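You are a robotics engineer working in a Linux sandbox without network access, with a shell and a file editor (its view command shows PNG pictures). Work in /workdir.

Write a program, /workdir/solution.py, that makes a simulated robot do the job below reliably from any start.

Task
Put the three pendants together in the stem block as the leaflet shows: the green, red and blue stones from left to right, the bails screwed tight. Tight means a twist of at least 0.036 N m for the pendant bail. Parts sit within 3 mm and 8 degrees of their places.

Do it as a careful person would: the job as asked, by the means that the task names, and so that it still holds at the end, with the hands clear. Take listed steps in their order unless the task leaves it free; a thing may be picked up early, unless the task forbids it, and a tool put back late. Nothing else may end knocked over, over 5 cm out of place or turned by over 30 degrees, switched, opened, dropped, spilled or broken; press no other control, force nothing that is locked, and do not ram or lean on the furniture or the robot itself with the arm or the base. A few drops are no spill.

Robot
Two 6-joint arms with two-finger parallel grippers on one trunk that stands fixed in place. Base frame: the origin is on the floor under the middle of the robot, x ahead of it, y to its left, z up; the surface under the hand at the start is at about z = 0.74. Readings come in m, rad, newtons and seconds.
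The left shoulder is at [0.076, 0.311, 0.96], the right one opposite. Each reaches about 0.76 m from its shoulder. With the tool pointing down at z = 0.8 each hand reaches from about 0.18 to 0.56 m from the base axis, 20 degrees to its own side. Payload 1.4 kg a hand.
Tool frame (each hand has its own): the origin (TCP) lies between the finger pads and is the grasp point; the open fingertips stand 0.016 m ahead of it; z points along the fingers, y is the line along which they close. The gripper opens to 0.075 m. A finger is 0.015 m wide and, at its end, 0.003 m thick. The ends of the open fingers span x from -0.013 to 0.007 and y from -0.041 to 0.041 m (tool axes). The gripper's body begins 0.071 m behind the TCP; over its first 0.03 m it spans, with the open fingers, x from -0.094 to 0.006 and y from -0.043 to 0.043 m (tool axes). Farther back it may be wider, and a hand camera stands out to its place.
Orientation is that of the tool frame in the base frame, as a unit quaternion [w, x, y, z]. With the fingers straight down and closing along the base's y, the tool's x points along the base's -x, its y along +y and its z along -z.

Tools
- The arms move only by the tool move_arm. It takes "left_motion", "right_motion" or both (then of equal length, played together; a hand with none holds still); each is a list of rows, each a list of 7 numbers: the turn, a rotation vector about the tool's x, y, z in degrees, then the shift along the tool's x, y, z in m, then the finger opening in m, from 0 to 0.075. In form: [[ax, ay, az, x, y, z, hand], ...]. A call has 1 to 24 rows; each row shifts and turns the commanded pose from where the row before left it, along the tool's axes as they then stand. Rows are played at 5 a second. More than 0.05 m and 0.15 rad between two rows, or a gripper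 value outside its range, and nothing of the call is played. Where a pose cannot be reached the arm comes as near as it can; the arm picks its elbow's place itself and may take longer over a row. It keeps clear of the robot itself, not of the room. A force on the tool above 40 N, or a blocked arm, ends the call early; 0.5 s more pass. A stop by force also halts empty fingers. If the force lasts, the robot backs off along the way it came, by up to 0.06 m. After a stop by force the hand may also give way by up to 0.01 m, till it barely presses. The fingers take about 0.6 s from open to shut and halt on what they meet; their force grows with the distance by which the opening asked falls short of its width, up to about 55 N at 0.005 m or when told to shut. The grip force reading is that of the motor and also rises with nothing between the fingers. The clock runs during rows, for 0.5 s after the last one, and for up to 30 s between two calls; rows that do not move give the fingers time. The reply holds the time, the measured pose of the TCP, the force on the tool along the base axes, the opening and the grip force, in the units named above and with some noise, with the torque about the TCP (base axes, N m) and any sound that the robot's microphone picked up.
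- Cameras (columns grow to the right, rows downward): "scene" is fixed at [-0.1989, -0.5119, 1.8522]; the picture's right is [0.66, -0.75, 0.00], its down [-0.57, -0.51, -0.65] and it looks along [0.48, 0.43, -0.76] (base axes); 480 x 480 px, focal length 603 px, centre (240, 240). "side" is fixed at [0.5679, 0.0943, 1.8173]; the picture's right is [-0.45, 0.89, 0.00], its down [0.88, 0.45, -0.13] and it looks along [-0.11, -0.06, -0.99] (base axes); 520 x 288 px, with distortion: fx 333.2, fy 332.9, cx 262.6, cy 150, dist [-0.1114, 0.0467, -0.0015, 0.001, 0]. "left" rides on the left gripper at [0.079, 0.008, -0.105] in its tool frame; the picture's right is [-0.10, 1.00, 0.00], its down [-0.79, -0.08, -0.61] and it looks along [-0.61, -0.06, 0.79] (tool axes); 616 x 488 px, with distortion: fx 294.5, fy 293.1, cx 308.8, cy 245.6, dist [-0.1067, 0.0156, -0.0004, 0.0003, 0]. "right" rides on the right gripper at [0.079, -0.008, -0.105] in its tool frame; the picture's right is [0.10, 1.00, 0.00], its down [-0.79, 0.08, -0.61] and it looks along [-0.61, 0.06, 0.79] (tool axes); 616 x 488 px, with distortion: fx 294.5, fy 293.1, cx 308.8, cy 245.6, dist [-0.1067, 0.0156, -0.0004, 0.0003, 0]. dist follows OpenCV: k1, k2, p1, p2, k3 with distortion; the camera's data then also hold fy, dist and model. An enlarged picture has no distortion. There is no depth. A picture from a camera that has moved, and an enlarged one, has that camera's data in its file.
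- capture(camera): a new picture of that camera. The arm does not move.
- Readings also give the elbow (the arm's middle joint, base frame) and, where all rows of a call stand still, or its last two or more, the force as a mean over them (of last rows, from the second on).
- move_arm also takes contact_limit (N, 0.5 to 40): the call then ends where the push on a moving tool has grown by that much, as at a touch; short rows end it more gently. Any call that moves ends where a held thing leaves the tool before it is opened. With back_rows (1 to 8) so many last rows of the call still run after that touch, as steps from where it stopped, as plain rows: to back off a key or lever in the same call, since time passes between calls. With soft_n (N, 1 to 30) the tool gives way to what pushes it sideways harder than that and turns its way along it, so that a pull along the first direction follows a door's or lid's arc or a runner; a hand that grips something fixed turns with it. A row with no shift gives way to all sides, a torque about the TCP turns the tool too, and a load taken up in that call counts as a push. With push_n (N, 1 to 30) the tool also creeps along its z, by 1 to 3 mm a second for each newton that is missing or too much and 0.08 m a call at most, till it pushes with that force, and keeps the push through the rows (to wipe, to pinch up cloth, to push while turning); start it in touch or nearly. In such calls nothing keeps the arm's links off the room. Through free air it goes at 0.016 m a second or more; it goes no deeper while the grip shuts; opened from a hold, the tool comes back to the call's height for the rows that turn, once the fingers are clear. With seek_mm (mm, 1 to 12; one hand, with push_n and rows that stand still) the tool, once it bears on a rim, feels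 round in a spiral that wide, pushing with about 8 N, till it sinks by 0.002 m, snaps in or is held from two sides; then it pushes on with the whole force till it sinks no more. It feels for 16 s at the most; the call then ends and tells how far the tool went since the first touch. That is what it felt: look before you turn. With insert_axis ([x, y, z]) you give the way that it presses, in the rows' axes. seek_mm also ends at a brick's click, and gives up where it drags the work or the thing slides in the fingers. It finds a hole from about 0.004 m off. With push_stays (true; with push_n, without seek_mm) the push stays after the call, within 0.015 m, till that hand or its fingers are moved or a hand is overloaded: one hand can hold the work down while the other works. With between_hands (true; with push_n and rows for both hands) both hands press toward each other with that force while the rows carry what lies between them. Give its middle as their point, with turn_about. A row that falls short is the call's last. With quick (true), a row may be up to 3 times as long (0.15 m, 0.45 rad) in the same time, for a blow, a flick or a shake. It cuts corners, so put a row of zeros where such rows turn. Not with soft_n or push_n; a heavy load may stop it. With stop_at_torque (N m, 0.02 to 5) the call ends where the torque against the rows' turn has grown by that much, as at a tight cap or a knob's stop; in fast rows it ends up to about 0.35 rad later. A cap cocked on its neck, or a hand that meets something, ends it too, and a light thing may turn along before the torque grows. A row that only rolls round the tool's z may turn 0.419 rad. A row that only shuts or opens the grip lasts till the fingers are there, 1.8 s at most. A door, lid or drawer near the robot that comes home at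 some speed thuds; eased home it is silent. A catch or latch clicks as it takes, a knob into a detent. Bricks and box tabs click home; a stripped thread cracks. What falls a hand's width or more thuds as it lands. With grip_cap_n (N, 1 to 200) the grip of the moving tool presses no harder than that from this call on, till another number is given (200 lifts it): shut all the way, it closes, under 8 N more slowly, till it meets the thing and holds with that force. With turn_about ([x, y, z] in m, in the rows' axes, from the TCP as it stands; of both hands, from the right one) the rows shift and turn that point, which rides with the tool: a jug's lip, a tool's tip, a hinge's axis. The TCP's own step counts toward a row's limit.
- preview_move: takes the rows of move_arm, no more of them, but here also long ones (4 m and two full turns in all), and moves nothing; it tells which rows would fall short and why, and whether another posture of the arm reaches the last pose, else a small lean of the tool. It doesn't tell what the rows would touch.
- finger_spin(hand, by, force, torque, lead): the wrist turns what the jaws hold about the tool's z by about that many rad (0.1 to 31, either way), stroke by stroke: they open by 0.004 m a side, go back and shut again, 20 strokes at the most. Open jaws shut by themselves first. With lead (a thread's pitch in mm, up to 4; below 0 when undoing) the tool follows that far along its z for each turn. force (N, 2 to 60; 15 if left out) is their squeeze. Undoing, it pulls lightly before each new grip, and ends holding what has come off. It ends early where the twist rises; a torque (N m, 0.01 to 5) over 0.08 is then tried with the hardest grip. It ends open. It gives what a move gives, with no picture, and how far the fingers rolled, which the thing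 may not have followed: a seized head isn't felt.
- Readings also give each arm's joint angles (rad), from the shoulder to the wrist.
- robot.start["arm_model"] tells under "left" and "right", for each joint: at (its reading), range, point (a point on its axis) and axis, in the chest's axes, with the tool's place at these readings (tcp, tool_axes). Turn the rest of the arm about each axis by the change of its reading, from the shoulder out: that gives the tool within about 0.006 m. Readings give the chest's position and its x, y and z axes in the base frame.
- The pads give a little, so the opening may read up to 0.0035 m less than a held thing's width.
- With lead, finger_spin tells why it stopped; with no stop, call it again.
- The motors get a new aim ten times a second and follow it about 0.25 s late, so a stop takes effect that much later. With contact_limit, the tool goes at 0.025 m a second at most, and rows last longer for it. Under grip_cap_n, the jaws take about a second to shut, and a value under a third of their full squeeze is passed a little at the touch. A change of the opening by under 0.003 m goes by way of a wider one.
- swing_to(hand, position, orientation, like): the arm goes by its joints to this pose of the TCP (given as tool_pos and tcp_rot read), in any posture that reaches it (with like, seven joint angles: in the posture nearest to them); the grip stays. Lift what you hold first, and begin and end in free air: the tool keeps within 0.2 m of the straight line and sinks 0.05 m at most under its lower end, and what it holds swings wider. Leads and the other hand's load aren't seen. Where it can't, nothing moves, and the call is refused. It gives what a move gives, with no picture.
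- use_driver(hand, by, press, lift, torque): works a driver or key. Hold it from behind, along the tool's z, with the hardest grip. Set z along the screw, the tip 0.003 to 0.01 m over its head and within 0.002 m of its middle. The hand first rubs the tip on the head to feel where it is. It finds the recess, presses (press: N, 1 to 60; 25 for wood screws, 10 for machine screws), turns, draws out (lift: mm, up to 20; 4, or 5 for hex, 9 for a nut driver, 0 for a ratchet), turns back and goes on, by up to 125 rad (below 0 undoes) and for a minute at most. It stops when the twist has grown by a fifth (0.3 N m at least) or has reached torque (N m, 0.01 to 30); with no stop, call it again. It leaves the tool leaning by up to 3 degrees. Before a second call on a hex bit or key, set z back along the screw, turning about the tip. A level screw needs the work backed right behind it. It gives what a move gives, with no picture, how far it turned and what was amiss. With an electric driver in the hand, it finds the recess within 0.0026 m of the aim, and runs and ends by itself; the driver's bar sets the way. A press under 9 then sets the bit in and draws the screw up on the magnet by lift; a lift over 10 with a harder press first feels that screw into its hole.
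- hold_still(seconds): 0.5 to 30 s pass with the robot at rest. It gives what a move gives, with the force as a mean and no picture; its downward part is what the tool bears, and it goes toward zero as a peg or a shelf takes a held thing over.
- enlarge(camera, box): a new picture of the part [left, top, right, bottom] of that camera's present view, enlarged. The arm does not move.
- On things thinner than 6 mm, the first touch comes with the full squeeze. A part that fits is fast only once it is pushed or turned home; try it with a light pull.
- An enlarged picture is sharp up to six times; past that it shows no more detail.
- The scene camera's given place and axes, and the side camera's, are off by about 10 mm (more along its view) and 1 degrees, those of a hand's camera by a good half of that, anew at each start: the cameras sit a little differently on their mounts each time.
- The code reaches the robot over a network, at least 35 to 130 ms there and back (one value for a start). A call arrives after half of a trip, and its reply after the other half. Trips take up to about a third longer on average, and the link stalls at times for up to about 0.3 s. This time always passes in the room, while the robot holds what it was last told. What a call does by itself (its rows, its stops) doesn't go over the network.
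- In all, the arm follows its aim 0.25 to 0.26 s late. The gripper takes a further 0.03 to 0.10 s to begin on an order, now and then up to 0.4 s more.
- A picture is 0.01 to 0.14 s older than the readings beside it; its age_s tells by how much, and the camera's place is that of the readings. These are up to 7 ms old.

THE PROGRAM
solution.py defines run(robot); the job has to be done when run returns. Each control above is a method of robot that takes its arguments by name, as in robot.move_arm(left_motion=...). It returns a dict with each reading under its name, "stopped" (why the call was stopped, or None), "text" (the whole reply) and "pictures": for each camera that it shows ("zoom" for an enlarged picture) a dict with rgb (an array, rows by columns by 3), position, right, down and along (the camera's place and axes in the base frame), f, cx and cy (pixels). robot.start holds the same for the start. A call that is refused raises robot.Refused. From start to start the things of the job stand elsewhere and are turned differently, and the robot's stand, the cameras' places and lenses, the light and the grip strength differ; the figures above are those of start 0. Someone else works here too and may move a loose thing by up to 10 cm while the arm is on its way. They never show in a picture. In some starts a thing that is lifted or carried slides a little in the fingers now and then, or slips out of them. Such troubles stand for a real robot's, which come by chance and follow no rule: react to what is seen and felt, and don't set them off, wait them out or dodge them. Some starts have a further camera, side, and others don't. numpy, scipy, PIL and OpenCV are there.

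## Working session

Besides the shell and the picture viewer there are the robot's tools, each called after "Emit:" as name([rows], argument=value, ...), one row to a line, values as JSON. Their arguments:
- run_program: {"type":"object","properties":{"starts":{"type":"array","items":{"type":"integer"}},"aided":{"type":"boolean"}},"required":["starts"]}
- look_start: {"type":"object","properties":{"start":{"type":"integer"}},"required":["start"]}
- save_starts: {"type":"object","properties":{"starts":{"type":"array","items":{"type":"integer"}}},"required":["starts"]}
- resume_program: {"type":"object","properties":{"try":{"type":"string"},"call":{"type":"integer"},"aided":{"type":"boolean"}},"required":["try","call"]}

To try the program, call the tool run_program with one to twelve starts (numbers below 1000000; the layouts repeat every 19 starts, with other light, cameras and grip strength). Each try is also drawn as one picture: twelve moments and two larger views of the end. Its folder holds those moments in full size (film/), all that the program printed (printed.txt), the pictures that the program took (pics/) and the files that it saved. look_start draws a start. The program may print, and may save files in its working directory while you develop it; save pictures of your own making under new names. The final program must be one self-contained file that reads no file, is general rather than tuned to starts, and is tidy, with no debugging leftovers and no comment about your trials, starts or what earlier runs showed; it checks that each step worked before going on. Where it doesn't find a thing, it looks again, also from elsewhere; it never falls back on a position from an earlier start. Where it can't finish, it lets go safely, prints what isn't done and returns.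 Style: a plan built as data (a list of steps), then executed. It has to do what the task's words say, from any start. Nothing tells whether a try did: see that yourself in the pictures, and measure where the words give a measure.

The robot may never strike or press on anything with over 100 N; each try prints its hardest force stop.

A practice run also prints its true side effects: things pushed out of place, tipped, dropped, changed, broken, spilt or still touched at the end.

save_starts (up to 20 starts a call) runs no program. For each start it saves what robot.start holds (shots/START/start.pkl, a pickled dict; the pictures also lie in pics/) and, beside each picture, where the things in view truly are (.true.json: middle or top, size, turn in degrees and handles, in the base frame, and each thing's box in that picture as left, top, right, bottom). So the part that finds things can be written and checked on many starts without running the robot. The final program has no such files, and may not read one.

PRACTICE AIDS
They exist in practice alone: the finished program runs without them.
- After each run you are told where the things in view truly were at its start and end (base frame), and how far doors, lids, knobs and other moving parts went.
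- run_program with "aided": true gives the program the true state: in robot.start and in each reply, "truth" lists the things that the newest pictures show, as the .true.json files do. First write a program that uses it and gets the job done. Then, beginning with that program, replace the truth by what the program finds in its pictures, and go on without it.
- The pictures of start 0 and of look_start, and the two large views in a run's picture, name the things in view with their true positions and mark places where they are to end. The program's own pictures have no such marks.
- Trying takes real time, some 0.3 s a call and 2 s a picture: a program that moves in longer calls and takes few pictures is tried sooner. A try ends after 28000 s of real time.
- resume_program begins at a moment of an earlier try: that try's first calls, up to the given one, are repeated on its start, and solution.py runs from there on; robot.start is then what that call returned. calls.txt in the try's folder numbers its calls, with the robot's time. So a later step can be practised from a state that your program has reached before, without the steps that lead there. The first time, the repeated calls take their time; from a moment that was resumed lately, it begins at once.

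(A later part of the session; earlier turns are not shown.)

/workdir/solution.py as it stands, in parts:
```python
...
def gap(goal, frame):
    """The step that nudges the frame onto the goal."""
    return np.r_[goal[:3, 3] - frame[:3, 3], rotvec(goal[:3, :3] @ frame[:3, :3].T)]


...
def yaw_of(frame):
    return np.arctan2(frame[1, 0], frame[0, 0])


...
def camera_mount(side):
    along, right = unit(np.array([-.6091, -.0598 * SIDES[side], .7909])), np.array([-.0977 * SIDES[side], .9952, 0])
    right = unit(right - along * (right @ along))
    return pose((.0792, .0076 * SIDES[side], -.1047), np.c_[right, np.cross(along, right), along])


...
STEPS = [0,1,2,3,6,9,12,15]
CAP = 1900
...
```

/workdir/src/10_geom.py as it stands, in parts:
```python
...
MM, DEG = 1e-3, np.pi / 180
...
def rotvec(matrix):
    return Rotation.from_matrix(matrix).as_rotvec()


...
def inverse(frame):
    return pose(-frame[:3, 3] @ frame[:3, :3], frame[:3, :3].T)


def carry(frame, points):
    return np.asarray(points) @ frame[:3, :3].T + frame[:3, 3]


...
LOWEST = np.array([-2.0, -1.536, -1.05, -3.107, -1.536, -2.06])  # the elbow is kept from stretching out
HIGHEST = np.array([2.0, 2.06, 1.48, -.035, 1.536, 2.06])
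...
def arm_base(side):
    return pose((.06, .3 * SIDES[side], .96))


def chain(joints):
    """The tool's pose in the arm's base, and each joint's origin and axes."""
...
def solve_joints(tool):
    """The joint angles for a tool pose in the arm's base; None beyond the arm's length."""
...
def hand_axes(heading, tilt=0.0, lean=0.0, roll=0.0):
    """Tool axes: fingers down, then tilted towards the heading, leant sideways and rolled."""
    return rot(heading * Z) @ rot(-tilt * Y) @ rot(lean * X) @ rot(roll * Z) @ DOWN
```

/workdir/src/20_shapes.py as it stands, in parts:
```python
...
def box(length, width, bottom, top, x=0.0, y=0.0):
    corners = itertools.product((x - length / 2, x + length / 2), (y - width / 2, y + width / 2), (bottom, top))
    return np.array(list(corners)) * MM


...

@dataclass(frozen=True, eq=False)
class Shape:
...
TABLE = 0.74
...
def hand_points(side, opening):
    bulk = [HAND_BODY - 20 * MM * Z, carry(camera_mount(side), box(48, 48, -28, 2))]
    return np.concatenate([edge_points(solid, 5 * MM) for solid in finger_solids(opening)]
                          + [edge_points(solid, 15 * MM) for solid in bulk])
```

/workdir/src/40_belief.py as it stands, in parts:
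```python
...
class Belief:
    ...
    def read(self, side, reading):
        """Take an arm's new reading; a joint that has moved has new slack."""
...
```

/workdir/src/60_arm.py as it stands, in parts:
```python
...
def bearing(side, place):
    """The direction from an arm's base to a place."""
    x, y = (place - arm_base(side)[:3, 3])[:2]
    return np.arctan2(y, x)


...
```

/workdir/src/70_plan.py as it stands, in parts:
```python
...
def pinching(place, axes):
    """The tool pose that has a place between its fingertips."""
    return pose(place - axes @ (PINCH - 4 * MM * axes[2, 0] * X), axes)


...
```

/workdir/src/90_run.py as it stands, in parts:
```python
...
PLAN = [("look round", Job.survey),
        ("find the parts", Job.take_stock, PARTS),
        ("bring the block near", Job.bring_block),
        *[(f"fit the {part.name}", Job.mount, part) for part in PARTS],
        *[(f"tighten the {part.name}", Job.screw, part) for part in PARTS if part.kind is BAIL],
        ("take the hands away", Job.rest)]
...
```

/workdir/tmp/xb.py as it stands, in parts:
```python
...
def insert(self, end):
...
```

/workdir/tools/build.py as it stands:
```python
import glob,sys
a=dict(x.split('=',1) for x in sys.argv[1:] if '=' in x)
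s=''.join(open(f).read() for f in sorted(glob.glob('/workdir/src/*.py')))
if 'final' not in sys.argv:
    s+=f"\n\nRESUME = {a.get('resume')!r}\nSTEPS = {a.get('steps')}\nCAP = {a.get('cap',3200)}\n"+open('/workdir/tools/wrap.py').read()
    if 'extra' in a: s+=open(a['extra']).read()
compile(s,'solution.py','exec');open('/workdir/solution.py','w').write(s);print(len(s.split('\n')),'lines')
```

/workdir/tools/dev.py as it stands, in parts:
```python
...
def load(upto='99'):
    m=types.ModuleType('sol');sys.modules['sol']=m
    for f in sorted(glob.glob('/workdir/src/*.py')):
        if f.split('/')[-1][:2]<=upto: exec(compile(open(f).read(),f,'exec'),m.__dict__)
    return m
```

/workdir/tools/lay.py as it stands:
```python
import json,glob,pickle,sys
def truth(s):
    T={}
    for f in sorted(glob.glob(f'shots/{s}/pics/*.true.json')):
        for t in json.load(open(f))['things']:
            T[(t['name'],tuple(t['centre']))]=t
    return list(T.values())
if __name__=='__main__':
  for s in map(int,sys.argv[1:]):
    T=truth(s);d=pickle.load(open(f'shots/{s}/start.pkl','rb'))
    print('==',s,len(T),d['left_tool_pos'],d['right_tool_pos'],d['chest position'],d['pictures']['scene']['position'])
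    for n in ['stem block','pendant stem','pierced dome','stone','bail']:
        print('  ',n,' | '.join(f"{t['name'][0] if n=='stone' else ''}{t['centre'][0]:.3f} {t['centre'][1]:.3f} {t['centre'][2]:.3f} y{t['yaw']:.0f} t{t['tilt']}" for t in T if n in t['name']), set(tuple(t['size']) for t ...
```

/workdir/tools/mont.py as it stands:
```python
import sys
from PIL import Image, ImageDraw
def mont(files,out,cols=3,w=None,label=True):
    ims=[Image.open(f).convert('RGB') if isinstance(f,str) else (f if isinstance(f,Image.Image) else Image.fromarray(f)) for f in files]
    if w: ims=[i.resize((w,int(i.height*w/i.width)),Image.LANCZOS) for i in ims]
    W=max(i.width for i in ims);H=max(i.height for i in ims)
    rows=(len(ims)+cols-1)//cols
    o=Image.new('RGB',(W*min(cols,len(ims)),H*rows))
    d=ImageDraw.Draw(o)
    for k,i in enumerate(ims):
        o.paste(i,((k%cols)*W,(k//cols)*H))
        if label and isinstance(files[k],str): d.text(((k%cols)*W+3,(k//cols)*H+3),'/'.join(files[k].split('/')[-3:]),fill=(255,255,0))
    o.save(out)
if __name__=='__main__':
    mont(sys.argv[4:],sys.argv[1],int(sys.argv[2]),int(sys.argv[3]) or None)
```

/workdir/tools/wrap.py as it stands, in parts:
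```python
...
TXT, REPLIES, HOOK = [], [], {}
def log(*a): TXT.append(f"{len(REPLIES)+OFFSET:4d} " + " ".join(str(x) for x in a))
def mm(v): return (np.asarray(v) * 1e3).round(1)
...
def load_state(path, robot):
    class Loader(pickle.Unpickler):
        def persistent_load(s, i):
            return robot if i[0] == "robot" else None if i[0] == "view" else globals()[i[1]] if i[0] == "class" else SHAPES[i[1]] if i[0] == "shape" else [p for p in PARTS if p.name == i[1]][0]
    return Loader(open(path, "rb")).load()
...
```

View /workdir/tmp/m.png

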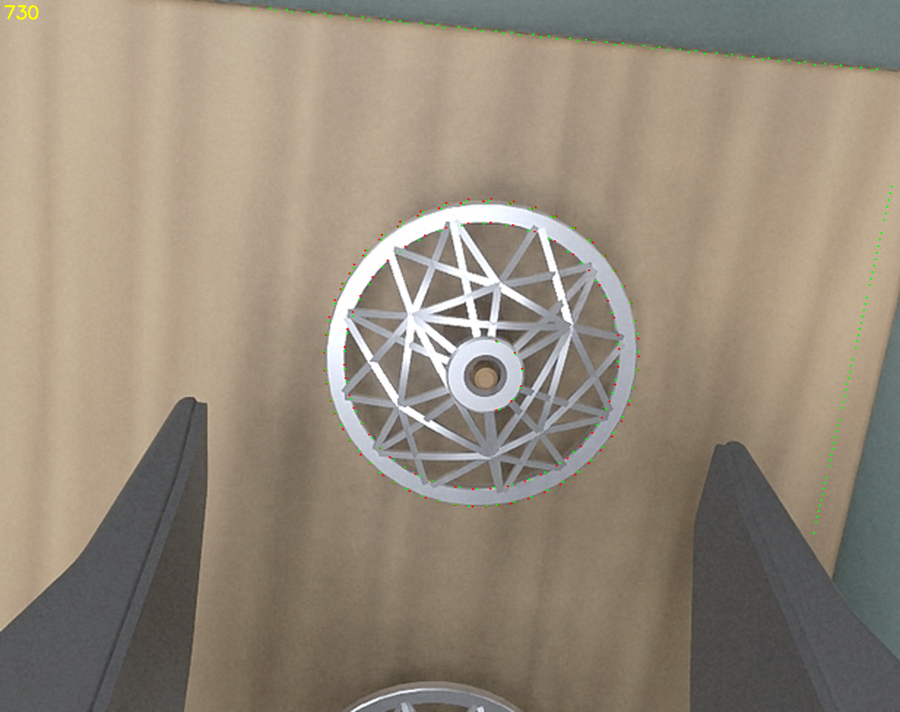

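```bash
cd /workdir && W=200 tools/lg 024_start101 745 765 zzz; W=200 tools/lg 024_start101 868 881; W=300 tools/lg 024_start101 940 960;python - <<'E'
import pickle,glob,re
import numpy as np
for f in sorted(glob.glob('runs/0*/log.pkl')):
    try: s,R=pickle.load(open(f,'rb'))
    except Exception as e: continue
    c=0
    for i,x in enumerate(R):
        r=x[2]
        t=r.get('text','')
        if 'out of reach' in t:
            c+=1
            if c<3:
                side='left' if 'left hand out' in t else 'right'
                print(f,i+1,[l for l in t.split('\n') if 'out of reach' in l][0][50:170],side,r[side+'_tool_pos'],r[side+'_joint angles'])
    if c: print(f,c)
E
```

```text
 746 travel l [236.9 122. 845.] tilt 18 miss [2. -0.5 0.2] w 36.7
 747 fit block: sup 0.97 sur 0.7 d [-0.3 -0.1 -0.1] [-0. 0. -0.] 
 747 fit green stone: sup 0.75 sur 0.6 d [0.2 0.3 -0.] [-0. -0. 7.1] 
 747 fit green stone: sup 0.81 sur 0.5 d [-0.1 0.3 -0.] [0.1 0. 0.6] 
 747 fit green stone: sup 0.97 sur 1.7 d [0.1 -0.1 0.2] [-3.1 -4.1 6.9] 
 747 fit green stone: sup 0.96 sur 0.8 d [-0.1 0.2 0.] [-0.5 2. -2.] 
 747 = discover green stone True [265.3 112.5 746.4] tilt 84.1 yaw 49
 747 identify green stone [267.4 118.3 750.] True [265.3 112.5 746.4] 84.1
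 748 travel l [259.7 115.3 797.2] tilt 45 miss [0.2 -0.1 -49.9] w 26.8
 749 fit green stone: sup 0.94 sur 0.6 d [-0. 0.3 -0.1] [0.2 1.4 -0.1] 
 749 fit block: sup 0.97 sur 0.9 d [-0.2 -0.2 0.1] [0. -0. -0.1] 
 749 = green stone in None [265.3 112.7 746.4] axis [-56.4 32.7] yaw 47.6
 750 glide l miss [1.4 0.5 -77.5] [0.1 -0.2 0.1] z 99.9 F [0.2, -0.7, 1.7] Tz 0.02 w 26.8
 751 fit green stone: sup 0.93 sur 1.4 d [0.2 0.4 0.] [0.3 0.3 0.2] 
 751 fit block: sup 0.97 sur 1.0 d [-0. 0. 0.1] [-0. -0. 0.] 
 751 = green stone in None [265.3 112.7 746.4] axis [-56.4 32.7] yaw 47.4
 753 stroke l miss [-6.2 4.6 -90.5] [-0. 0.1 -0.6] q3 1.19
 755 stroke l miss [-6.2 5.5 -89.9] [-0.2 0.2 -0.7] q3 1.19
 757 stroke l miss [-7.6 8.2 -89.9] [-0.1 0.2 -0.6] q3 1.18
 759 stroke l miss [-9.1 10.8 -89.7] [-0.1 0.2 -0.5] q3 1.17
 761 stroke l miss [-10.6 13.2 -91.] [-0.1 0.3 -0.3] q3 1.15
 763 fit green stone: none
 763 fit right board: sup 0.70 sur 1.4 d [-0.1 1.2 -1.7] [0.1 0.1 0.] 
 763 fit block: sup 0.91 sur 0.8 d [0.5 0.3 0.2] [0. -0.1 0.] 
 763 = green stone in None [265.3 112.7 746.4] axis [-56.4 32.7] yaw 47.4
 763 TROUBLE the green stone is not where it was
 763 RECOVER
 765 grip l (0.0388,) -> 38.7 0.0
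 868 stroke l miss [-37.2 -137.1 -20.1] [-0.5 -2.9 10.8] q3 1.37
 870 stroke l miss [-40.7 -136.9 -20.7] [-0.5 -2.5 10.7] q3 1.36
 872 stroke l miss [-41.3 -135.8 -19.8] [-0.3 -2.3 10.9] q3 1.37
 874 stroke l miss [-40.5 -133.7 -19.5] [-0.1 -2.3 10.9] q3 1.37
 876 fit green stone: sup 0.81 sur 1.2 d [0.2 0.6 -0.6] [-0.1 -0.1 0.7] 
 876 fit green stone: sup 0.89 sur 1.5 d [0.3 1.6 -0.4] [2.5 -0.7 3.5] 
 876 fit block: sup 0.75 sur 1.5 d [0.2 0.3 -0.1] [-0. 0.1 0.2] 
 876 = green stone in None [265.6 112.7 746.3] axis [-58.1 31.] yaw 48.8
 878 grip l (0, 20) -> 0.0 0.0
 878 = green stone before [-108.1 0. 193.4] axis [37.7 -27.3] yaw 124.9
 880 glide l miss [-77.6 -46.5 22.6] [-4.1 4.7 3.7] z 95.3 F [-1.8, -0.9, -2.1] Tz 0.02 w 0.0
 880 TROUBLE the green stone is not in the fingers
 880 RECOVER
 940 fit block: sup 0.73 sur 0.3 d [-3.3 -3.4 0.1] [-0. -0. -1.2] 
 940 fit block: sup 0.80 sur 1.0 d [0.3 0.2 0.] [0. -0. 0.1] 
 940 fit block: sup 0.89 sur 1.5 d [-0.6 0.5 -0.1] [0. -0. -0.1] 
 940 fit block: sup 0.84 sur 1.2 d [0.3 0.2 -0.4] [0.1 -0. -0.] 
 940 fit block: sup 0.84 sur 1.0 d [-0.3 0.3 -0.2] [0. -0. -0.] 
 940 fit block: sup 0.94 sur 1.0 d [-0.5 0.2 0.1] [-0. -0. -0.] 
 940 fit block: sup 0.90 sur 1.0 d [0.3 0.1 0.1] [-0. -0. 0.] 
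 940 fit block: sup 0.80 sur 1.6 d [1. 0.7 -0.6] [0.1 -0.1 0.1] 
 940 fit block: sup 0.80 sur 1.7 d [0.4 -0.5 -0.3] [0. -0.1 0.] 
 940 fit block: sup 0.88 sur 0.9 d [-0.3 -0.1 0.1] [0. 0. 0.] 
 940 fit block: sup 0.98 sur 2.0 d [0.5 0.1 -0.1] [-0. -0. -0.] 
 940 fit block: sup 0.50 sur 1.0 d [0.2 0.3 -0.1] [-0. -0. 0.] REJ
 940 fit block: sup 0.91 sur 1.4 d [0.4 0.4 0.2] [0.1 -0. -0.1] 
 940 fit block: sup 0.99 sur 1.4 d [0.3 0.1 -0.] [0. -0. -0.] 
 940 STEP 9 fit the green stone t 1579.0
 941 travel r [250. -420. 950.] tilt 0 miss [0.9 -0.2 -0.] w 70.2
 943 glide l miss [-37.1 -2.3 61.8] [-1.7 0.7 5.1] z 36.9 F [0.7, 0.8, -3.6] Tz 0.01 w 12.1
 945 travel l [256.4 142.7 845.] tilt 18 miss [-216.3 -507.6 64.3] w 12.1
 948 glide l miss [-5.6 -5.7 56.] [-1.1 1.9 -0.1] z 42.8 F [-0.5, 0.1, -0.9] Tz 0.06 w 12.1
 950 travel l [232.9 117.2 845.] tilt 18 miss [-142.6 -460.9 44.9] w 12.1
 951 identify green stone [263.4 112.7 750.] False
 953 glide l miss [-134.9 -32.1 81.6] [-10.3 0.8 12.6] z 17.0 F [-0.2, 0.2, 1.7] Tz 0.02 w 11.9
 955 travel l [394.9 285.7 1040.] tilt 25 miss [-85.2 -233.7 236.2] w 12.1
 957 glide l miss [-35.8 -31.9 57.1] [-4.9 0.1 3.4] z 41.4 F [-5.3, -2.4, 1.1] Tz 0.03 w 12.1
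 958 !! move_arm stopped in row 2 (left hand): the force on the tool passed its limit at 40 N (the readings are from after the stop); the commanded pose is now the measured one t: 1608.5 | left hand out of reach, approached as far as the arm can: row 1 (row 1: the arm can't take that pose from this 
 958 TROUBLE the left arm stopped: stopped in row 2 (left hand): the force on the tool passed its limit at 40 N (the readings are from after the stop); the commanded pose is now the measured one
 959 grip l (0.0241,) -> 24.0 0.1
 960 glide l miss [-3.6 -0.8 -5.7] [-2.4 4.9 0.2] z 104.5 F [-7.5, -1.5, -0.7] Tz -0.04 w 24.0Traceback (most recent call last):
  File "<stdin>", line 8, in <module>
KeyError: 2
```

```bash
cd /workdir && python - <<'E'
import pickle,numpy as np
s,R=pickle.load(open('runs/024_start116/log.pkl','rb'))
last={}
for i,(n,k,r) in enumerate([(0,0,s)]+R):
    T=r.get('truth') or []
    for t in T:
        if 'board' in t['name'] or 'tray' in t['name']:
            key=(t['name'],t['centre'][1]>0); v=(tuple(t['centre']),t.get('turn'))
            if last.get(key)!=v: print(i,key,v); last[key]=v
print(set(t['name'] for t in s['truth']))
E
grep "right board" runs/024_start116/log.txt | sed -E 's/ +/ /g' | cut -c1-100 | awk '$1>70' | head -50
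cat > tmp/xp.py <<'E'

def probe(job):
    arm = job.arms[0]; rng = np.random.default_rng(1); out = []
    here = chain(arm.command)[0]
    while len(out) < 900:
        place = np.array([rng.uniform(.19, .4), rng.uniform(-.1, .5), TABLE + rng.uniform(.005, .11)])
        tool = pinching(place, hand_axes(bearing("left", place) + rng.uniform(-110, 110) * DEG, rng.uniform(-35, 48) * DEG))
        joints = solve_joints(inverse(arm_base("left")) @ tool)
        if joints is None or not ((joints > LOWEST + .03) & (joints < HIGHEST - .03)).all() or joints[2] < .3: continue
        goal = chain(joints)[0]
        path = [chain(q)[0] for q in np.linspace(arm.command, joints, 6)]
        rows = [np.r_[rotvec(s[:3, :3]) / DEG, s[:3, 3], .05].tolist() for s in (inverse(a) @ b for a, b in itertools.pairwise(path))]
        try: r = job.robot.preview_move(left_motion=rows)["text"]
        except job.robot.Refused as e: r = "REF " + str(e)
        out.append((joints, r))
    del TXT[:]
    pickle.dump(out, open("probe.pkl", "wb"))
PLAN[:] = [("probe", probe)]
E
python tools/build.py extra=tmp/xp.py
```

```text
{'red stone bead', 'blue stone bead', 'pendant bail', 'stem block', 'pierced dome', 'green stone bead', 'pendant stem'}
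 73 fit right board: sup 0.99 sur 3.8 d [ 0.2 2.8 37.1] [-1.5 -9.2 4.5] 
 73 fit right board: sup 0.95 sur 1.9 d [ 2.4 5.5 -1.9] [-0.6 -1.8 0.5] 
 73 fit right board: sup 0.71 sur 0.7 d [-1. -0.6 0.4] [-0.1 0.1 -0.1] 
 73 fit right board: sup 0.82 sur 1.5 d [-1.2 -1.3 0.8] [-0.1 -0.3 -0.1] 
 73 fit right board: sup 1.00 sur 0.9 d [ 0.2 0.5 -0.1] [ 0.1 -0. -0.1] 
 73 fit right board: sup 1.00 sur 1.2 d [0.7 1.5 0.7] [ 0. -0.1 0.1] 
 73 fit right board: sup 0.96 sur 1.5 d [ 1.4 -0.1 1.5] [ 0. -0.2 -0. ] 
 73 fit right board: sup 0.65 sur 1.0 d [-0.9 0.4 -0.4] [ 0.1 0.1 -0. ] 
 73 fit right board: sup 0.78 sur 0.7 d [0.5 0.6 0.4] [ 0. -0.1 0. ] 
 73 fit right board: sup 1.00 sur 0.9 d [ 0.1 -1. 0.4] [-0.1 -0. -0.1] 
 73 fit right board: sup 0.96 sur 0.8 d [18. -4.1 1.8] [-0.2 0. 1.7] 
 73 fit right board: sup 1.00 sur 0.9 d [ 0.1 -0.5 1.1] [-0.1 0. 0. ] 
 73 fit right board: sup 1.00 sur 3.0 d [-0.3 -0.1 -4.4] [ 0.4 0.1 -0.1] 
 73 fit right board: sup 0.97 sur 1.2 d [-0.7 -0.3 1.1] [-0.1 -0. -0.1] 
 73 fit right board: sup 0.98 sur 0.7 d [-0.4 -0.2 0.1] [ 0. -0. -0.] 
 73 fit right board: sup 0.86 sur 0.5 d [0.3 0. 0.1] [-0. -0. 0.1] 
 73 fit right board: sup 0.87 sur 1.3 d [-0.4 -0.4 0.6] [-0.1 -0. -0. ] 
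 73 fit right board: sup 0.98 sur 0.4 d [-0.2 -0.1 -0.1] [ 0. 0. -0.] 
 73 fit right board: sup 0.99 sur 0.5 d [-10.7 2.7 -1.4] [0.2 0.2 0.1] 
 73 fit right board: sup 0.87 sur 0.6 d [ 0.9 0.5 -0.6] [ 0. -0.2 -0. ] 
 73 fit right board: sup 0.69 sur 0.4 d [-0.3 -0.2 0.3] [ 0. 0. -0.1] 
 73 fit right board: sup 0.93 sur 1.1 d [-0.6 -0.8 0.4] [-0.2 -0.1 -0. ] 
 73 fit right board: sup 1.00 sur 0.8 d [ 1. -0.2 0.3] [ 0. -0.1 -0.1] 
 73 fit right board: sup 1.00 sur 1.4 d [0.6 1.9 0.5] [ 0.1 -0.1 0.1] 
 73 fit right board: sup 0.95 sur 1.0 d [1.2 0.3 0.8] [ 0.1 -0.1 -0. ] 
 73 fit right board: sup 0.66 sur 0.9 d [-0.3 0.8 -0.1] [ 0.1 0. -0. ] 
 73 fit right board: sup 0.71 sur 0.8 d [0.5 0.8 0.3] [ 0.1 -0.1 0. ] 
 73 fit right board: sup 1.00 sur 0.5 d [ 0. -0.6 0.1] [-0. -0. -0.1] 
 92 fit right board: sup 0.94 sur 1.5 d [-1. 0.5 -0.4] [0. 0.1 0.1] 
 95 fit right board: sup 0.51 sur 1.8 d [-1.3 -0.2 -0.6] [ 0. 0.1 -0.1] REJ
 97 fit right board: sup 0.59 sur 0.9 d [-0.4 0.2 -0.4] [-0.1 0.1 0.1] 
 100 fit right board: sup 0.61 sur 3.0 d [-0.2 0.6 -0.4] [-0.2 0. 0.4] 
 102 fit right board: sup 1.00 sur 0.9 d [-0.4 -0.2 -0.1] [ 0. 0.1 -0.1] 
 105 fit right board: sup 0.60 sur 1.5 d [-0.1 0.5 -0.1] [ 0.1 -0.1 -0.1] 
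 107 fit right board: sup 0.76 sur 0.9 d [-0.3 0.3 -0.2] [-0.1 0. 0.1] 
 110 fit right board: sup 0.42 sur 3.1 d [-0.5 1.4 -0.3] [-0.2 0. 0.4] REJ
 177 fit right board: sup 0.91 sur 1.4 d [-0.2 0.3 -0.5] [ 0.1 0.1 -0. ] 
 179 fit right board: sup 0.76 sur 0.2 d [ 0. 0. -0.] [ 0. 0. -0.] 
 182 fit right board: sup 0.76 sur 0.2 d [-0. 0. -0.] [ 0. -0. -0.] 
 189 fit right board: sup 0.71 sur 0.2 d [-0. 0. -0.] [ 0. 0. -0.] 
 191 fit right board: sup 0.62 sur 0.3 d [ 0. 0. -0.] [0. 0. 0.] 
 196 fit right board: sup 0.65 sur 0.2 d [ 0. 0. -0.] [ 0. 0. -0.] 
 198 fit right board: sup 0.59 sur 0.3 d [ 0. 0. -0.1] [0. 0. 0.] 
 203 fit right board: sup 0.70 sur 0.3 d [-0. 0. -0.] [ 0. 0. -0.] 
 205 fit right board: sup 0.65 sur 0.2 d [-0. 0. -0.] [ 0. 0. -0.] 
 210 fit right board: sup 0.74 sur 0.2 d [-0. 0. -0.] [ 0. 0. -0.] 
 215 fit right board: sup 0.78 sur 0.1 d [ 0. 0. -0.] [ 0. -0. -0.] 
 220 fit right board: sup 0.65 sur 0.3 d [-0. 0. -0.] [ 0. 0. -0.] 
 223 fit right board: sup 0.72 sur 0.2 d [ 0. 0. -0.] [0. 0. 0.] 
 228 fit right board: sup 0.68 sur 0.2 d [ 0. 0. -0.] [ 0. 0. -0.] 
1730 lines
```

Emit:
run_program(starts=[101])

```text
start 101: the program ran to its end; ended at 36 s after 900 calls; force stops 0; side effects: none; picture: runs/025_start101/film.png
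truly, at the start (base frame, m): stem block middle [0.556, -0.009, 0.75], turned 119.0 degrees; pendant stem middle [0.602, 0.335, 0.774], turned -89.0 degrees; pierced dome middle [0.537, 0.334, 0.765], turned -89.0 degrees; green stone bead middle [0.395, 0.341, 0.746], turned 152.0 degrees; pierced dome middle [0.57, -0.18, 0.767], turned -90.0 degrees; pendant stem middle [0.603, 0.265, 0.774], turned -89.0 degrees; pierced dome middle [0.538, 0.264, 0.765], turned -89.0 degrees; red stone bead middle [0.451, 0.009, 0.746], turned 162.0 degrees; pierced dome middle [0.57, -0.25, 0.767], turned -90.0 degrees; pendant stem middle [0.605, 0.195, 0.774], turned -89.0 degrees; pierced dome middle [0.54, 0.194, 0.765], turned -89.0 degrees; blue stone bead middle [0.452, 0.366, 0.755], turned 62.0 degrees; pierced dome middle [0.57, -0.32, 0.767], turned -90.0 degrees; pendant bail middle [0.422, -0.175, 0.752], turned 63.0 degrees; pendant bail middle [0.416, -0.278, 0.752], turned -34.0 degrees; pendant bail middle [0.567, -0.385, 0.752], turned 96.0 degrees
truly, at the end (base frame, m): stem block middle [0.556, -0.009, 0.75], turned 119.0 degrees; pendant stem middle [0.602, 0.335, 0.774], turned -89.0 degrees; pierced dome middle [0.537, 0.334, 0.765], turned -89.0 degrees; green stone bead middle [0.395, 0.341, 0.746], turned 152.0 degrees; pierced dome middle [0.57, -0.18, 0.767], turned -90.0 degrees; pendant stem middle [0.603, 0.265, 0.774], turned -89.0 degrees; pierced dome middle [0.538, 0.264, 0.765], turned -89.0 degrees; red stone bead middle [0.451, 0.009, 0.746], turned 162.0 degrees; pierced dome middle [0.57, -0.25, 0.767], turned -90.0 degrees; pendant stem middle [0.605, 0.195, 0.774], turned -89.0 degrees; pierced dome middle [0.54, 0.194, 0.765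], turned -89.0 degrees; blue stone bead middle [0.452, 0.366, 0.755], turned 62.0 degrees; pierced dome middle [0.57, -0.32, 0.767], turned -90.0 degrees; pendant bail middle [0.422, -0.175, 0.752], turned 63.0 degrees; pendant bail middle [0.416, -0.278, 0.752], turned -34.0 degrees; pendant bail middle [0.567, -0.385, 0.752], turned 96.0 degrees
```

```bash
cd /workdir && cat tools/dev.py | head -30; python - <<'E'
import sys;sys.path.insert(0,'tools')
import pickle,numpy as np,re,glob,collections
exec(''.join(open(f).read() for f in sorted(glob.glob('src/*.py'))[:2]).replace('@dataclass(frozen=True, eq=False)','@dataclass(frozen=True, eq=False)'))
P=pickle.load(open('runs/025_start101/probe.pkl','rb'))
C=collections.Counter(re.sub(r'-?[0-9.]+','#',t)[:230] for q,t in P)
for k,v in C.most_common(8): print(v,k)
s,R=pickle.load(open('runs/024_start116/log.pkl','rb'))
last=None
for i,(n,k,r) in enumerate([(0,0,s)]+R):
    v=[(tuple(t['centre'])) for t in r.get('truth') or [] if t['name']=='pierced dome' and -.22<t['centre'][1]<-.12]
    if v and v!=last: print(i,v); last=v
E
```

```text
import glob,sys,pickle,json,types
sys.path[:0]=['/workdir/tools']
from mont import mont
from lay import truth
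import numpy as np
np.set_printoptions(precision=2,suppress=True,linewidth=200)
def load(upto='99'):
    m=types.ModuleType('sol');sys.modules['sol']=m
    for f in sorted(glob.glob('/workdir/src/*.py')):
        if f.split('/')[-1][:2]<=upto: exec(compile(open(f).read(),f,'exec'),m.__dict__)
    return m
727 every row is in reach
106 left hand would fall short: row # (row #: the arm would meet the robot's body; short by # m and # rad; no clear posture reaches the last pose from here; it does with the tool turned by [#, #, #] rad about the base axes)
51 left hand would fall short: row # (row #: the arm would meet the robot's body; short by # m and # rad; no clear posture reaches the last pose from here)
8 left hand would fall short: row #, # (row #: the arm would meet the robot's body; short by # m and # rad; no clear posture reaches the last pose from here)
5 left hand would fall short: row #, # (row #: the arm would meet the robot's body; short by # m and # rad; no clear posture reaches the last pose from here; it does with the tool turned by [#, #, #] rad about the base axes)
1 left hand would fall short: row # (row #: the arm would meet the robot's body; short by # m and # rad; another posture of the arm reaches the last pose)
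1 left hand would fall short: row #, #, # (row #: the arm would meet the robot's body; short by # m and # rad; no clear posture reaches the last pose from here; it does with the tool turned by [#, #, #] rad about the base axes)
1 left hand would fall short: row #, #, # (row #: the arm would meet the robot's body; short by # m and # rad; no clear posture reaches the last pose from here)
0 [(0.563, -0.178, 0.767)]
```

```bash
cd /workdir && cat > tools/st.py <<'E'
import sys;sys.path.insert(0,'/workdir/tools')
from dev import *
def states(run,cur=False):
    d=f'/workdir/runs/{run}'
    m=types.ModuleType('sol');sys.modules['sol']=m
    src=open(d+'/solution.py').read()
    if cur: src=''.join(open(f).read() for f in sorted(glob.glob('/workdir/src/*.py')))+"\nRESUME=STEPS=None;CAP=1e9\n"+open('/workdir/tools/wrap.py').read()
    exec(compile(src,'sol','exec'),m.__dict__)
    return m,{int(f[-6:-4]):m.load_state(f,None) for f in sorted(glob.glob(d+'/state*.pkl'))}
if __name__=='__main__':
    m,S=states(sys.argv[1])
    for k,(n,_,_,job) in S.items():
        v=job.scene.values
        if 'block' not in v: continue
        print(k,n,*[f"{nm[:7]} {m.mm(v[nm][:2,3])} {m.yaw_of(v[nm])/m.DEG:.1f}" for nm in ('left board','right board','block')])
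        for s in m.SIDES: print('    ',s[0],m.mm(m.gap(v[s,'base'],m.arm_base(s))),m.mm(v[s,'joints'][:18]),m.mm(m.gap(v[s,'camera'],m.camera_mount(s))))
E
python tools/st.py 024_start116; grep -a -o "stem block middle[^;]*;" runs/024_start116/*.txt | head
```

```text
1 73 left bo [518.9 273. ] -90.1 right b [ 513.3 -246.8] -88.5 block [482.5  13.5] -84.5
     l [ -4.    0.8  -0.   -1.  -18.   -0.1] [ -1.7   2.9   3.   24.4   4.9 -47.1   0.    1.    0.8   5.4  14.5   0.   -1.8  -0.9  -0.2   0.1  -1.1  -0.2] [ 1.3 -3.7  5.1  3.2  9.5 -9.2]
     r [28.6 -2.6 -3.9 -5.5  7.7 -0.1] [ -3.3 -11.8  17.  160.5  41.6  29.6   0.    0.4   0.1   4.2  11.7  -0.   -2.6  -1.3   0.5  -0.   -0.3  -0.5] [ 1.2 -4.4  2.9 -4.9  5.2 -0.6]
2 110 left bo [518.7 273.2] -90.0 right b [ 513.1 -246.8] -88.5 block [482.4  13.6] -84.5
     l [ -4.6   0.8  -0.5  -0.7 -17.6  -0.1] [ -2.    6.5  -0.7  27.2   5.4 -47.3   0.    0.7   0.7   5.5  13.5   0.   -1.8  -0.5   0.1  -0.   -1.2  -0.2] [ 1.3 -3.7  5.1  3.1  9.6 -9.4]
     r [28.7 -2.3 -6.1 -5.2  6.2 -0.1] [ -5.  -13.3   8.6 169.4  41.9  30.6   0.    0.5   0.4   2.9  13.4  -0.   -2.6  -1.    0.2  -0.2  -0.2  -1.1] [ 1.1 -4.4  2.9 -5.2  5.5 -0.9]
3 159 left bo [518.7 273.4] -90.1 right b [ 513.1 -247. ] -88.4 block [332.7 -30. ] -93.9
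     l [ -4.5   1.2  -0.5  -1.2 -17.2  -0.1] [ -2.5   5.7  -0.6  27.7   5.6 -47.2   0.    0.8   0.6   5.6  13.2  -0.   -1.8  -0.5   0.1   0.   -1.1  -0.2] [ 1.3 -3.7  5.1  3.1  9.7 -9.3]
     r [28.6 -4.2 -5.6 -7.2  3.5 -0.1] [ -2.8  -6.8   7.9 167.5  44.8  27.8   0.    0.2   0.6   2.2  15.   -0.   -3.   -1.1   0.2  -0.5   0.3  -0.8] [ 1.1 -4.3  2.8 -4.5  5.9 -0.2]
6 389 left bo [518.5 273.1] -90.0 right b [ 513.2 -246.8] -88.4 block [334.1 -29.4] -93.7
     l [ -4.1   1.   -1.7  -0.7 -18.6  -0.1] [ -2.5   2.9   2.9  27.8   4.9 -46.4   0.    0.9   0.4   4.8  15.1   0.   -2.1  -1.   -0.4  -0.7  -0.6  -0.5] [ 1.3 -3.7  4.7  2.7 10.1 -9.7]
     r [29.  -4.1 -5.5 -6.7  3.4 -0.1] [ -2.7  -6.7   7.9 166.1  44.7  28.3   0.    0.2   0.9   2.2  15.1  -0.   -3.   -1.1   0.3  -0.6   0.3  -0.8] [ 1.1 -4.3  2.8 -4.6  5.9 -0.2]
9 553 left bo [518.5 273.2] -90.0 right b [ 513.  -246.7] -88.4 block [334.  -29.3] -93.8
     l [ -3.9   0.7  -2.2  -1.2 -16.6  -0.1] [ -2.1   1.4   9.   26.7   5.6 -48.1   0.    0.8  -0.6   8.2  13.7   0.   -2.2  -1.   -0.3  -0.6  -1.   -0.5] [ 1.4 -3.8  4.5  2.6  8.4 -9.9]
     r [28.8 -3.8 -5.5 -6.7  3.3 -0.1] [ -3.1  -6.6   7.9 166.1  44.7  28.4   0.    0.2   0.9   2.2  15.1  -0.   -3.   -1.1   0.3  -0.6   0.3  -0.8] [ 1.1 -4.3  2.8 -4.6  5.9 -0.2]
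12 991 left bo [519.2 272.9] -90.1 right b [ 512.7 -247.8] -88.6 block [334.2 -30. ] -93.9
     l [ -4.1   1.   -1.9  -1.9 -18.1  -0.1] [ -2.6   4.6   7.8  25.9   5.3 -48.6   0.    0.7  -0.4   7.9  12.8  -0.   -2.5  -1.1  -0.   -0.2  -1.   -0.6] [ 1.5 -3.8  4.4  2.6  7.4 -9.8]
     r [28.6 -3.5 -6.4 -6.9  6.8 -0.2] [ -5.  -16.2  10.9 171.9  44.1  29.3   0.    0.5  -0.1   4.5  18.8   0.   -3.   -1.5   0.1  -0.8   0.5  -0.5] [ 1.2 -4.3  3.  -4.6  5.2 -0.3]
```

```bash
cd /workdir && python - <<'E'
import sys;sys.path.insert(0,'tools')
from dev import *
m=load()
P=pickle.load(open('runs/025_start101/probe.pkl','rb'))
bad=np.array(['short' in t for q,t in P]);Q=np.array([q for q,t in P])
B=m.arm_base('left')
F=[]
for q in Q:
    T,o,_=m.chain(q);T=B@T;o=m.carry(B,o)
    H=m.carry(T,m.hand_points('left',.05))
    F.append([q[2],q[1],o[3,0],o[4,0],H[:,0].min(),np.hypot(*(o[3]-B[:3,3])[:2]),np.hypot(*(o[4]-B[:3,3])[:2]),o[4,1],o[4,2],o[3,2],T[0,3],T[1,3],T[2,3],q[5]])
F=np.array(F);N='q3 q2 w3x w4x handx r3 r4 w4y w4z w3z tx ty tz q6'.split()
for i,n in enumerate(N):
    print(n,'bad',np.percentile(F[bad,i],[0,5,50,95,100]).round(3),'ok',np.percentile(F[~bad,i],[0,5,50,95,100]).round(3))
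np.set_printoptions(precision=3)
for x in np.arange(.16,.24,.005):
    k=np.minimum(F[:,2],F[:,3])>x
    print(round(x,3),(bad&k).sum(),(~bad&~k).sum(),end=' | ')
k=(np.minimum(F[:,2],F[:,3])>.19)&bad
print();print(N);print(F[k][np.argsort(-F[k,3])][:25])
E
```

```text
q3 bad [0.3  0.36 1.06 1.37 1.45] ok [0.3  0.33 0.66 1.11 1.33]
q2 bad [-1.18 -0.52  0.1   0.64  0.73] ok [-0.55 -0.17  0.32  0.61  0.79]
w3x bad [0.09 0.12 0.19 0.23 0.29] ok [0.12 0.2  0.3  0.39 0.43]
w4x bad [0.09 0.13 0.2  0.24 0.26] ok [0.12 0.21 0.3  0.39 0.42]
handx bad [0.03 0.04 0.11 0.15 0.15] ok [0.05 0.11 0.19 0.29 0.33]
r3 bad [0.03 0.1  0.19 0.36 0.37] ok [0.1  0.17 0.29 0.36 0.37]
r4 bad [0.07 0.13 0.2  0.36 0.38] ok [0.13 0.19 0.29 0.36 0.4 ]
w4y bad [-0.06 -0.04  0.17  0.44  0.52] ok [-0.04  0.03  0.28  0.5   0.6 ]
w4z bad [0.88 0.91 0.95 1.01 1.03] ok [0.88 0.92 0.97 1.02 1.03]
w3z bad [0.94 0.98 1.03 1.08 1.1 ] ok [0.95 0.99 1.05 1.09 1.11]
tx bad [0.19 0.19 0.21 0.29 0.31] ok [0.19 0.21 0.29 0.38 0.4 ]
ty bad [-0.09 -0.03  0.18  0.42  0.48] ok [-0.08  0.02  0.28  0.48  0.5 ]
tz bad [0.76 0.76 0.79 0.85 0.86] ok [0.76 0.77 0.81 0.86 0.86]
q6 bad [-2.01 -1.58  0.14  1.69  2.01] ok [-2.01 -1.6   0.04  1.68  2.01]
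0.16 127 11 | 0.165 119 12 | 0.17 113 13 | 0.175 103 15 | 0.18 95 18 | 0.185 95 25 | 0.19 88 30 | 0.195 71 35 | 0.2 62 40 | 0.205 55 47 | 0.21 43 57 | 0.215 29 73 | 0.22 27 84 | 0.225 17 92 | 0.23 13 110 | 0.235 6 128 | 
['q3', 'q2', 'w3x', 'w4x', 'handx', 'r3', 'r4', 'w4y', 'w4z', 'w3z', 'tx', 'ty', 'tz', 'q6']
[[ 1.084  0.072  0.234  0.263  0.15   0.193  0.225  0.205  0.956  1.023  0.306  0.209  0.79   0.473]
 [ 0.727  0.595  0.287  0.263  0.148  0.286  0.255  0.456  0.889  0.956  0.205  0.358  0.759  0.344]
 [ 0.962 -0.071  0.256  0.248  0.117  0.202  0.193  0.345  0.997  1.07   0.192  0.399  0.844 -0.988]
 [ 0.748  0.266  0.231  0.246  0.13   0.27   0.293  0.073  0.968  1.038  0.287  0.074  0.801  0.834]
 [ 0.405  0.525  0.229  0.245  0.142  0.347  0.379 -0.031  0.961  1.028  0.301 -0.045  0.799  0.709]
 [ 0.782  0.365  0.246  0.244  0.133  0.27   0.267  0.106  0.934  1.008  0.256  0.119  0.763  1.659]
 [ 1.006 -0.052  0.244  0.242  0.115  0.197  0.195  0.231  0.985  1.058  0.205  0.184  0.823  1.264]
 [ 1.314  0.125  0.204  0.241  0.13   0.145  0.181  0.307  0.923  0.987  0.287  0.324  0.758  0.283]
 [ 0.905  0.192  0.24   0.24   0.154  0.236  0.235  0.149  0.955  1.029  0.27   0.175  0.787 -1.717]
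 [ 1.08   0.201  0.249  0.238  0.129  0.2    0.189  0.237  0.928  1.001  0.213  0.201  0.762 -1.888]
 [ 1.074  0.131  0.212  0.236  0.149  0.198  0.23   0.152  0.948  1.014  0.311  0.176  0.795  0.866]
 [ 1.273 -0.27   0.192  0.236  0.146  0.132  0.176  0.292  0.981  1.04   0.299  0.264  0.823 -0.293]
 [ 0.432  0.424  0.235  0.235  0.126  0.335  0.334  0.015  0.981  1.055  0.213  0.002  0.811 -1.58 ]
 [ 0.944  0.123  0.232  0.234  0.136  0.223  0.226  0.156  0.962  1.036  0.232  0.153  0.79  -1.43 ]
 [ 1.22   0.034  0.202  0.233  0.131  0.162  0.198  0.396  0.945  1.01   0.264  0.427  0.778  0.257]
 [ 0.357  0.524  0.229  0.233  0.132  0.354  0.361 -0.017  0.964  1.038  0.232 -0.018  0.792 -1.199]
 [ 1.083  0.144  0.232  0.232  0.12   0.197  0.197  0.204  0.937  1.011  0.21   0.169  0.77   1.523]
 [ 0.682  0.312  0.232  0.232  0.149  0.285  0.285  0.073  0.965  1.039  0.266  0.096  0.797 -1.624]
 [ 1.186  0.167  0.235  0.231  0.127  0.176  0.172  0.311  0.92   0.994  0.203  0.256  0.759  1.036]
 [ 0.776  0.355  0.222  0.231  0.096  0.27   0.284  0.072  0.939  1.011  0.243  0.073  0.767  0.94 ]
 [ 1.257  0.059  0.193  0.231  0.135  0.155  0.199  0.197  0.942  1.002  0.29   0.174  0.782  0.14 ]
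 [ 1.067 -0.124  0.232  0.229  0.131  0.18   0.177  0.248  0.985  1.059  0.202  0.169  0.834 -1.618]
 [ 0.978  0.069  0.249  0.229  0.139  0.213  0.191  0.387  0.971  1.041  0.2    0.282  0.838  0.775]
 [ 0.82   0.372  0.213  0.229  0.145  0.262  0.29   0.064  0.932  1.     0.307  0.077  0.779  0.974]
 [ 1.079 -0.34   0.212  0.227  0.093  0.153  0.168  0.32   1.016  1.088  0.223  0.317  0.844  0.499]]
```

```bash
cd /workdir && python - <<'E'
import sys;sys.path.insert(0,'tools')
from dev import *
m=load()
P=pickle.load(open('runs/025_start101/probe.pkl','rb'))
bad=np.array(['short' in t for q,t in P]);Q=np.array([q for q,t in P])
B=m.arm_base('left')
pts=np.r_[m.HAND_BODY-.02*m.Z,m.carry(m.camera_mount('left'),m.box(48,48,-28,2))]
W=[];O=[]
for q in Q:
    T,o,_=m.chain(q);W.append(m.carry(B@T,pts));O.append(m.carry(B,o))
W=np.array(W);O=np.array(O)
hx=W[:,:,0].min(1);wx=O[:,3:5,0].min(1)
for h in (.1,.11,.12,.13,.14,.15,.155,.16):
    print(h,[f"{w}:{(bad&(hx>h)&(wx>w)).sum()}/{(~bad&~((hx>h)&(wx>w))).sum()}" for w in (.18,.2,.21,.22,.23,.24,.25)])
k=~bad&(hx<.15)
i=W[:,:,0].argmin(1);p=W[np.arange(len(W)),i]
print(np.percentile(p[k],[0,10,50,90,100],axis=0));print(np.percentile(p[bad],[0,10,50,90,100],axis=0))
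E
```

```text
0.1 ['0.18:79/34', '0.2:53/51', '0.21:37/65', '0.22:24/90', '0.23:13/115', '0.24:5/146', '0.25:1/182']
0.11 ['0.18:71/45', '0.2:52/60', '0.21:37/74', '0.22:24/98', '0.23:13/121', '0.24:5/151', '0.25:1/187']
0.12 ['0.18:57/66', '0.2:43/73', '0.21:33/84', '0.22:21/107', '0.23:10/130', '0.24:3/160', '0.25:1/194']
0.13 ['0.18:36/91', '0.2:32/94', '0.21:27/100', '0.22:18/120', '0.23:7/143', '0.24:3/169', '0.25:1/202']
0.14 ['0.18:17/110', '0.2:15/113', '0.21:13/119', '0.22:9/137', '0.23:4/157', '0.24:2/180', '0.25:1/213']
0.15 ['0.18:4/155', '0.2:4/157', '0.21:4/163', '0.22:3/172', '0.23:1/188', '0.24:1/209', '0.25:0/238']
0.155 ['0.18:0/176', '0.2:0/177', '0.21:0/181', '0.22:0/189', '0.23:0/203', '0.24:0/220', '0.25:0/247']
0.16 ['0.18:0/204', '0.2:0/204', '0.21:0/207', '0.22:0/213', '0.23:0/220', '0.24:0/235', '0.25:0/262']
[[ 0.05 -0.07  0.8 ]
 [ 0.09  0.03  0.84]
 [ 0.13  0.3   0.9 ]
 [ 0.15  0.52  0.96]
 [ 0.15  0.61  0.99]]
[[ 0.03 -0.04  0.75]
 [ 0.06  0.01  0.8 ]
 [ 0.11  0.17  0.86]
 [ 0.14  0.42  0.92]
 [ 0.15  0.56  0.98]]
```

```bash
cd /workdir && cat tmp/xb.py; cat tmp/feas.py
```

```text
_insert = Job.insert
def insert(self, end):
    scene, (arm, part) = self.scene, self.held
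    kind, landmark = part.kind, self.landmark(part)
    entry = (BLOCK_TOP if kind is STEM else PIN_TIP) - kind.seat - kind.mouth
    def goal(height, aside=(0, 0)):
        seat, held = self.seat(part), scene.values[part.name]
        yaw = yaw_of(inverse(seat) @ end @ held)
        yaw -= wrapped(yaw, np.pi / 2) * (kind is STEM)
        tool = seat @ level_pose(0, 0, entry + height, yaw) @ inverse(held)
        return pose(aside[0] * np.cross(tool[:3, 1], Z) + aside[1] * tool[:3, 1]) @ tool, carry(held, kind.mouth * Z)
    def off():
        t = goal(0)[0]; return mm(-arm.miss(*goal(0)) @ np.c_[np.cross(t[:3, 1], Z), t[:3, 1], Z])
    if kind is not BAIL:
        arm.travel(goal(.035)[0]); self.check_held(landmark)
        arm.glide(goal(.012)[0]); self.check_held(landmark)
        for k, aside in enumerate(np.array([(0, 0), (1, 0), (-1, 0), (0, 1), (0, -1), (2, 0), (0, 2), (-2, 0), (0, -2), (0, 3), (3, 0), (0, -3), (-3, 0)]) * MM):
            arm.approach(*goal(.003, aside), tolerance=.8 * MM)
            self.check_held(landmark); o0 = off()
            arm.sink(.006); o1 = off()
            arm.sink(.004); o2 = off(); o3 = o4 = ""
            if o2[2] > -4.5:
                here = raised(arm.frame(), -.002); r = .003 if k % 2 else .005
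                ring = [pose(r * np.array([np.cos(a), np.sin(a), 0])) @ here for a in np.arange(0, 17) * np.pi / 4] + [here]
                if k % 2: arm.glide(*ring, free=False, pace=.02)
                else: arm.play([arm.joints_near(g) + arm.leads(arm.reading.joints, .5 * np.sign(STROKE)) for g in ring])
                o3 = off()
                arm.glide(raised(arm.frame(), -.003), free=False); o4 = off()
            log("TRIAL", part.name, k, o0, o1, o2, *(("wiggle", "AB"[k % 2], o3, o4) if len(o3) else ()))
            arm.glide(raised(arm.frame(), max(.003, arm.miss(*goal(.008))[2])), free=False)
            self.check_held(landmark)
    return _insert(self, end)
Job.insert = insert
import sys,time;sys.path.insert(0,'/workdir/tools')
from dev import *
m=load();globals().update({k:v for k,v in vars(m).items() if k not in('load','truth')})
for s in map(int,sys.argv[1:]):
    T=truth(s);rb=types.SimpleNamespace(start=pickle.load(open(f'shots/{s}/start.pkl','rb')))
    job=Job(rb);sc=job.scene
    st=np.array([t['centre'] for t in T if t['name']=='pendant stem']);yl=[t['yaw'] for t in T if t['name']=='pendant stem'][0]*DEG
    ud=[t for t in T if t['name']=='pierced dome' and t['tilt']<90];yr=ud[0]['yaw']*DEG
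    if len(st)<3 or len(ud)<3: print(s,'incomplete',len(st),len(ud))
    sc.add('left board',BOARDS['left'],level_pose(*st.mean(0)[:2],TABLE,yl)@level_pose(0,-.065,0),np.zeros(6))
    sc.add('right board',BOARDS['right'],level_pose(*np.mean([t['centre'] for t in ud],0)[:2],TABLE,yr)@level_pose(0,-.0405,0),np.zeros(6))
    sc.add('block',BLOCK,level_pose(.32,.02,TABLE,-85*DEG),np.zeros(6))
    bails=[t for t in T if 'bail' in t['name']]
    def fr(t): return pose(t['centre'],rot(t['yaw']*DEG*Z)@rot(t['tilt']*DEG*Y))
    P=[]
    for p in PARTS:
        if p.home: sc.add(p.name,p.kind.shape,level_pose(SLOTS[p.slot]*MM,p.home[1]*MM,p.home[2]*MM),np.zeros(6),p.home[0])
        else:
            c=[t for t in T if p.label in t['name']] if p.kind is STONE else bails[p.slot:]
            if not c: continue
            sc.add(p.name,p.kind.shape,fr(c[0]),np.zeros(6))
        P.append(p)
    out=[];t0=time.time()
    for p in P:
        o=''
        for k in range(5):
            se=seating(sc,p.name,p.kind,job.seat(p),41);sg=staging(sc,p.name,p.kind);g=best_grasp(sc,job.arms,p.name,p.kind,lambda *h:min(se(*h)[0],DETOUR+sg(*h)[0]))
            if not g: o+='NONE';break
            tool=pose(carry(sc.frame(p.name),p.kind.grip*Z))@g.tool;held=inverse(tool)@sc.frame(p.name);en=se if se(g.arm,held)[0]<30 else sg;c,end=en(g.arm,held)
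            o+=f"{g.arm.side[0]}{np.arcsin(-g.tool[2,0])/DEG:.0f}/{strain(g.arm,tool)+crowding(sc.room(p.name),g.arm,tool,g.opening):.0f}+{c:.0f}"
            if en is se: break
            F=end@held;F=right_way_up(p.kind,pose(axes=DOWN)@F);F=pose(axes=DOWN)@F;tl=np.arccos(F[2,2])/DEG;o+=f"({tl:.0f})>"
            sc.put(p.name,level_pose(*F[:2,3],TABLE+p.kind.rests[0][0]*MM) if tl<p.kind.steady else F,np.zeros(6))
        out.append(o);sc.put(p.name,job.seat(p),np.zeros(6));job.mounted.append(p)
    print(s,f'{time.time()-t0:.0f}s',' '.join(out))
```

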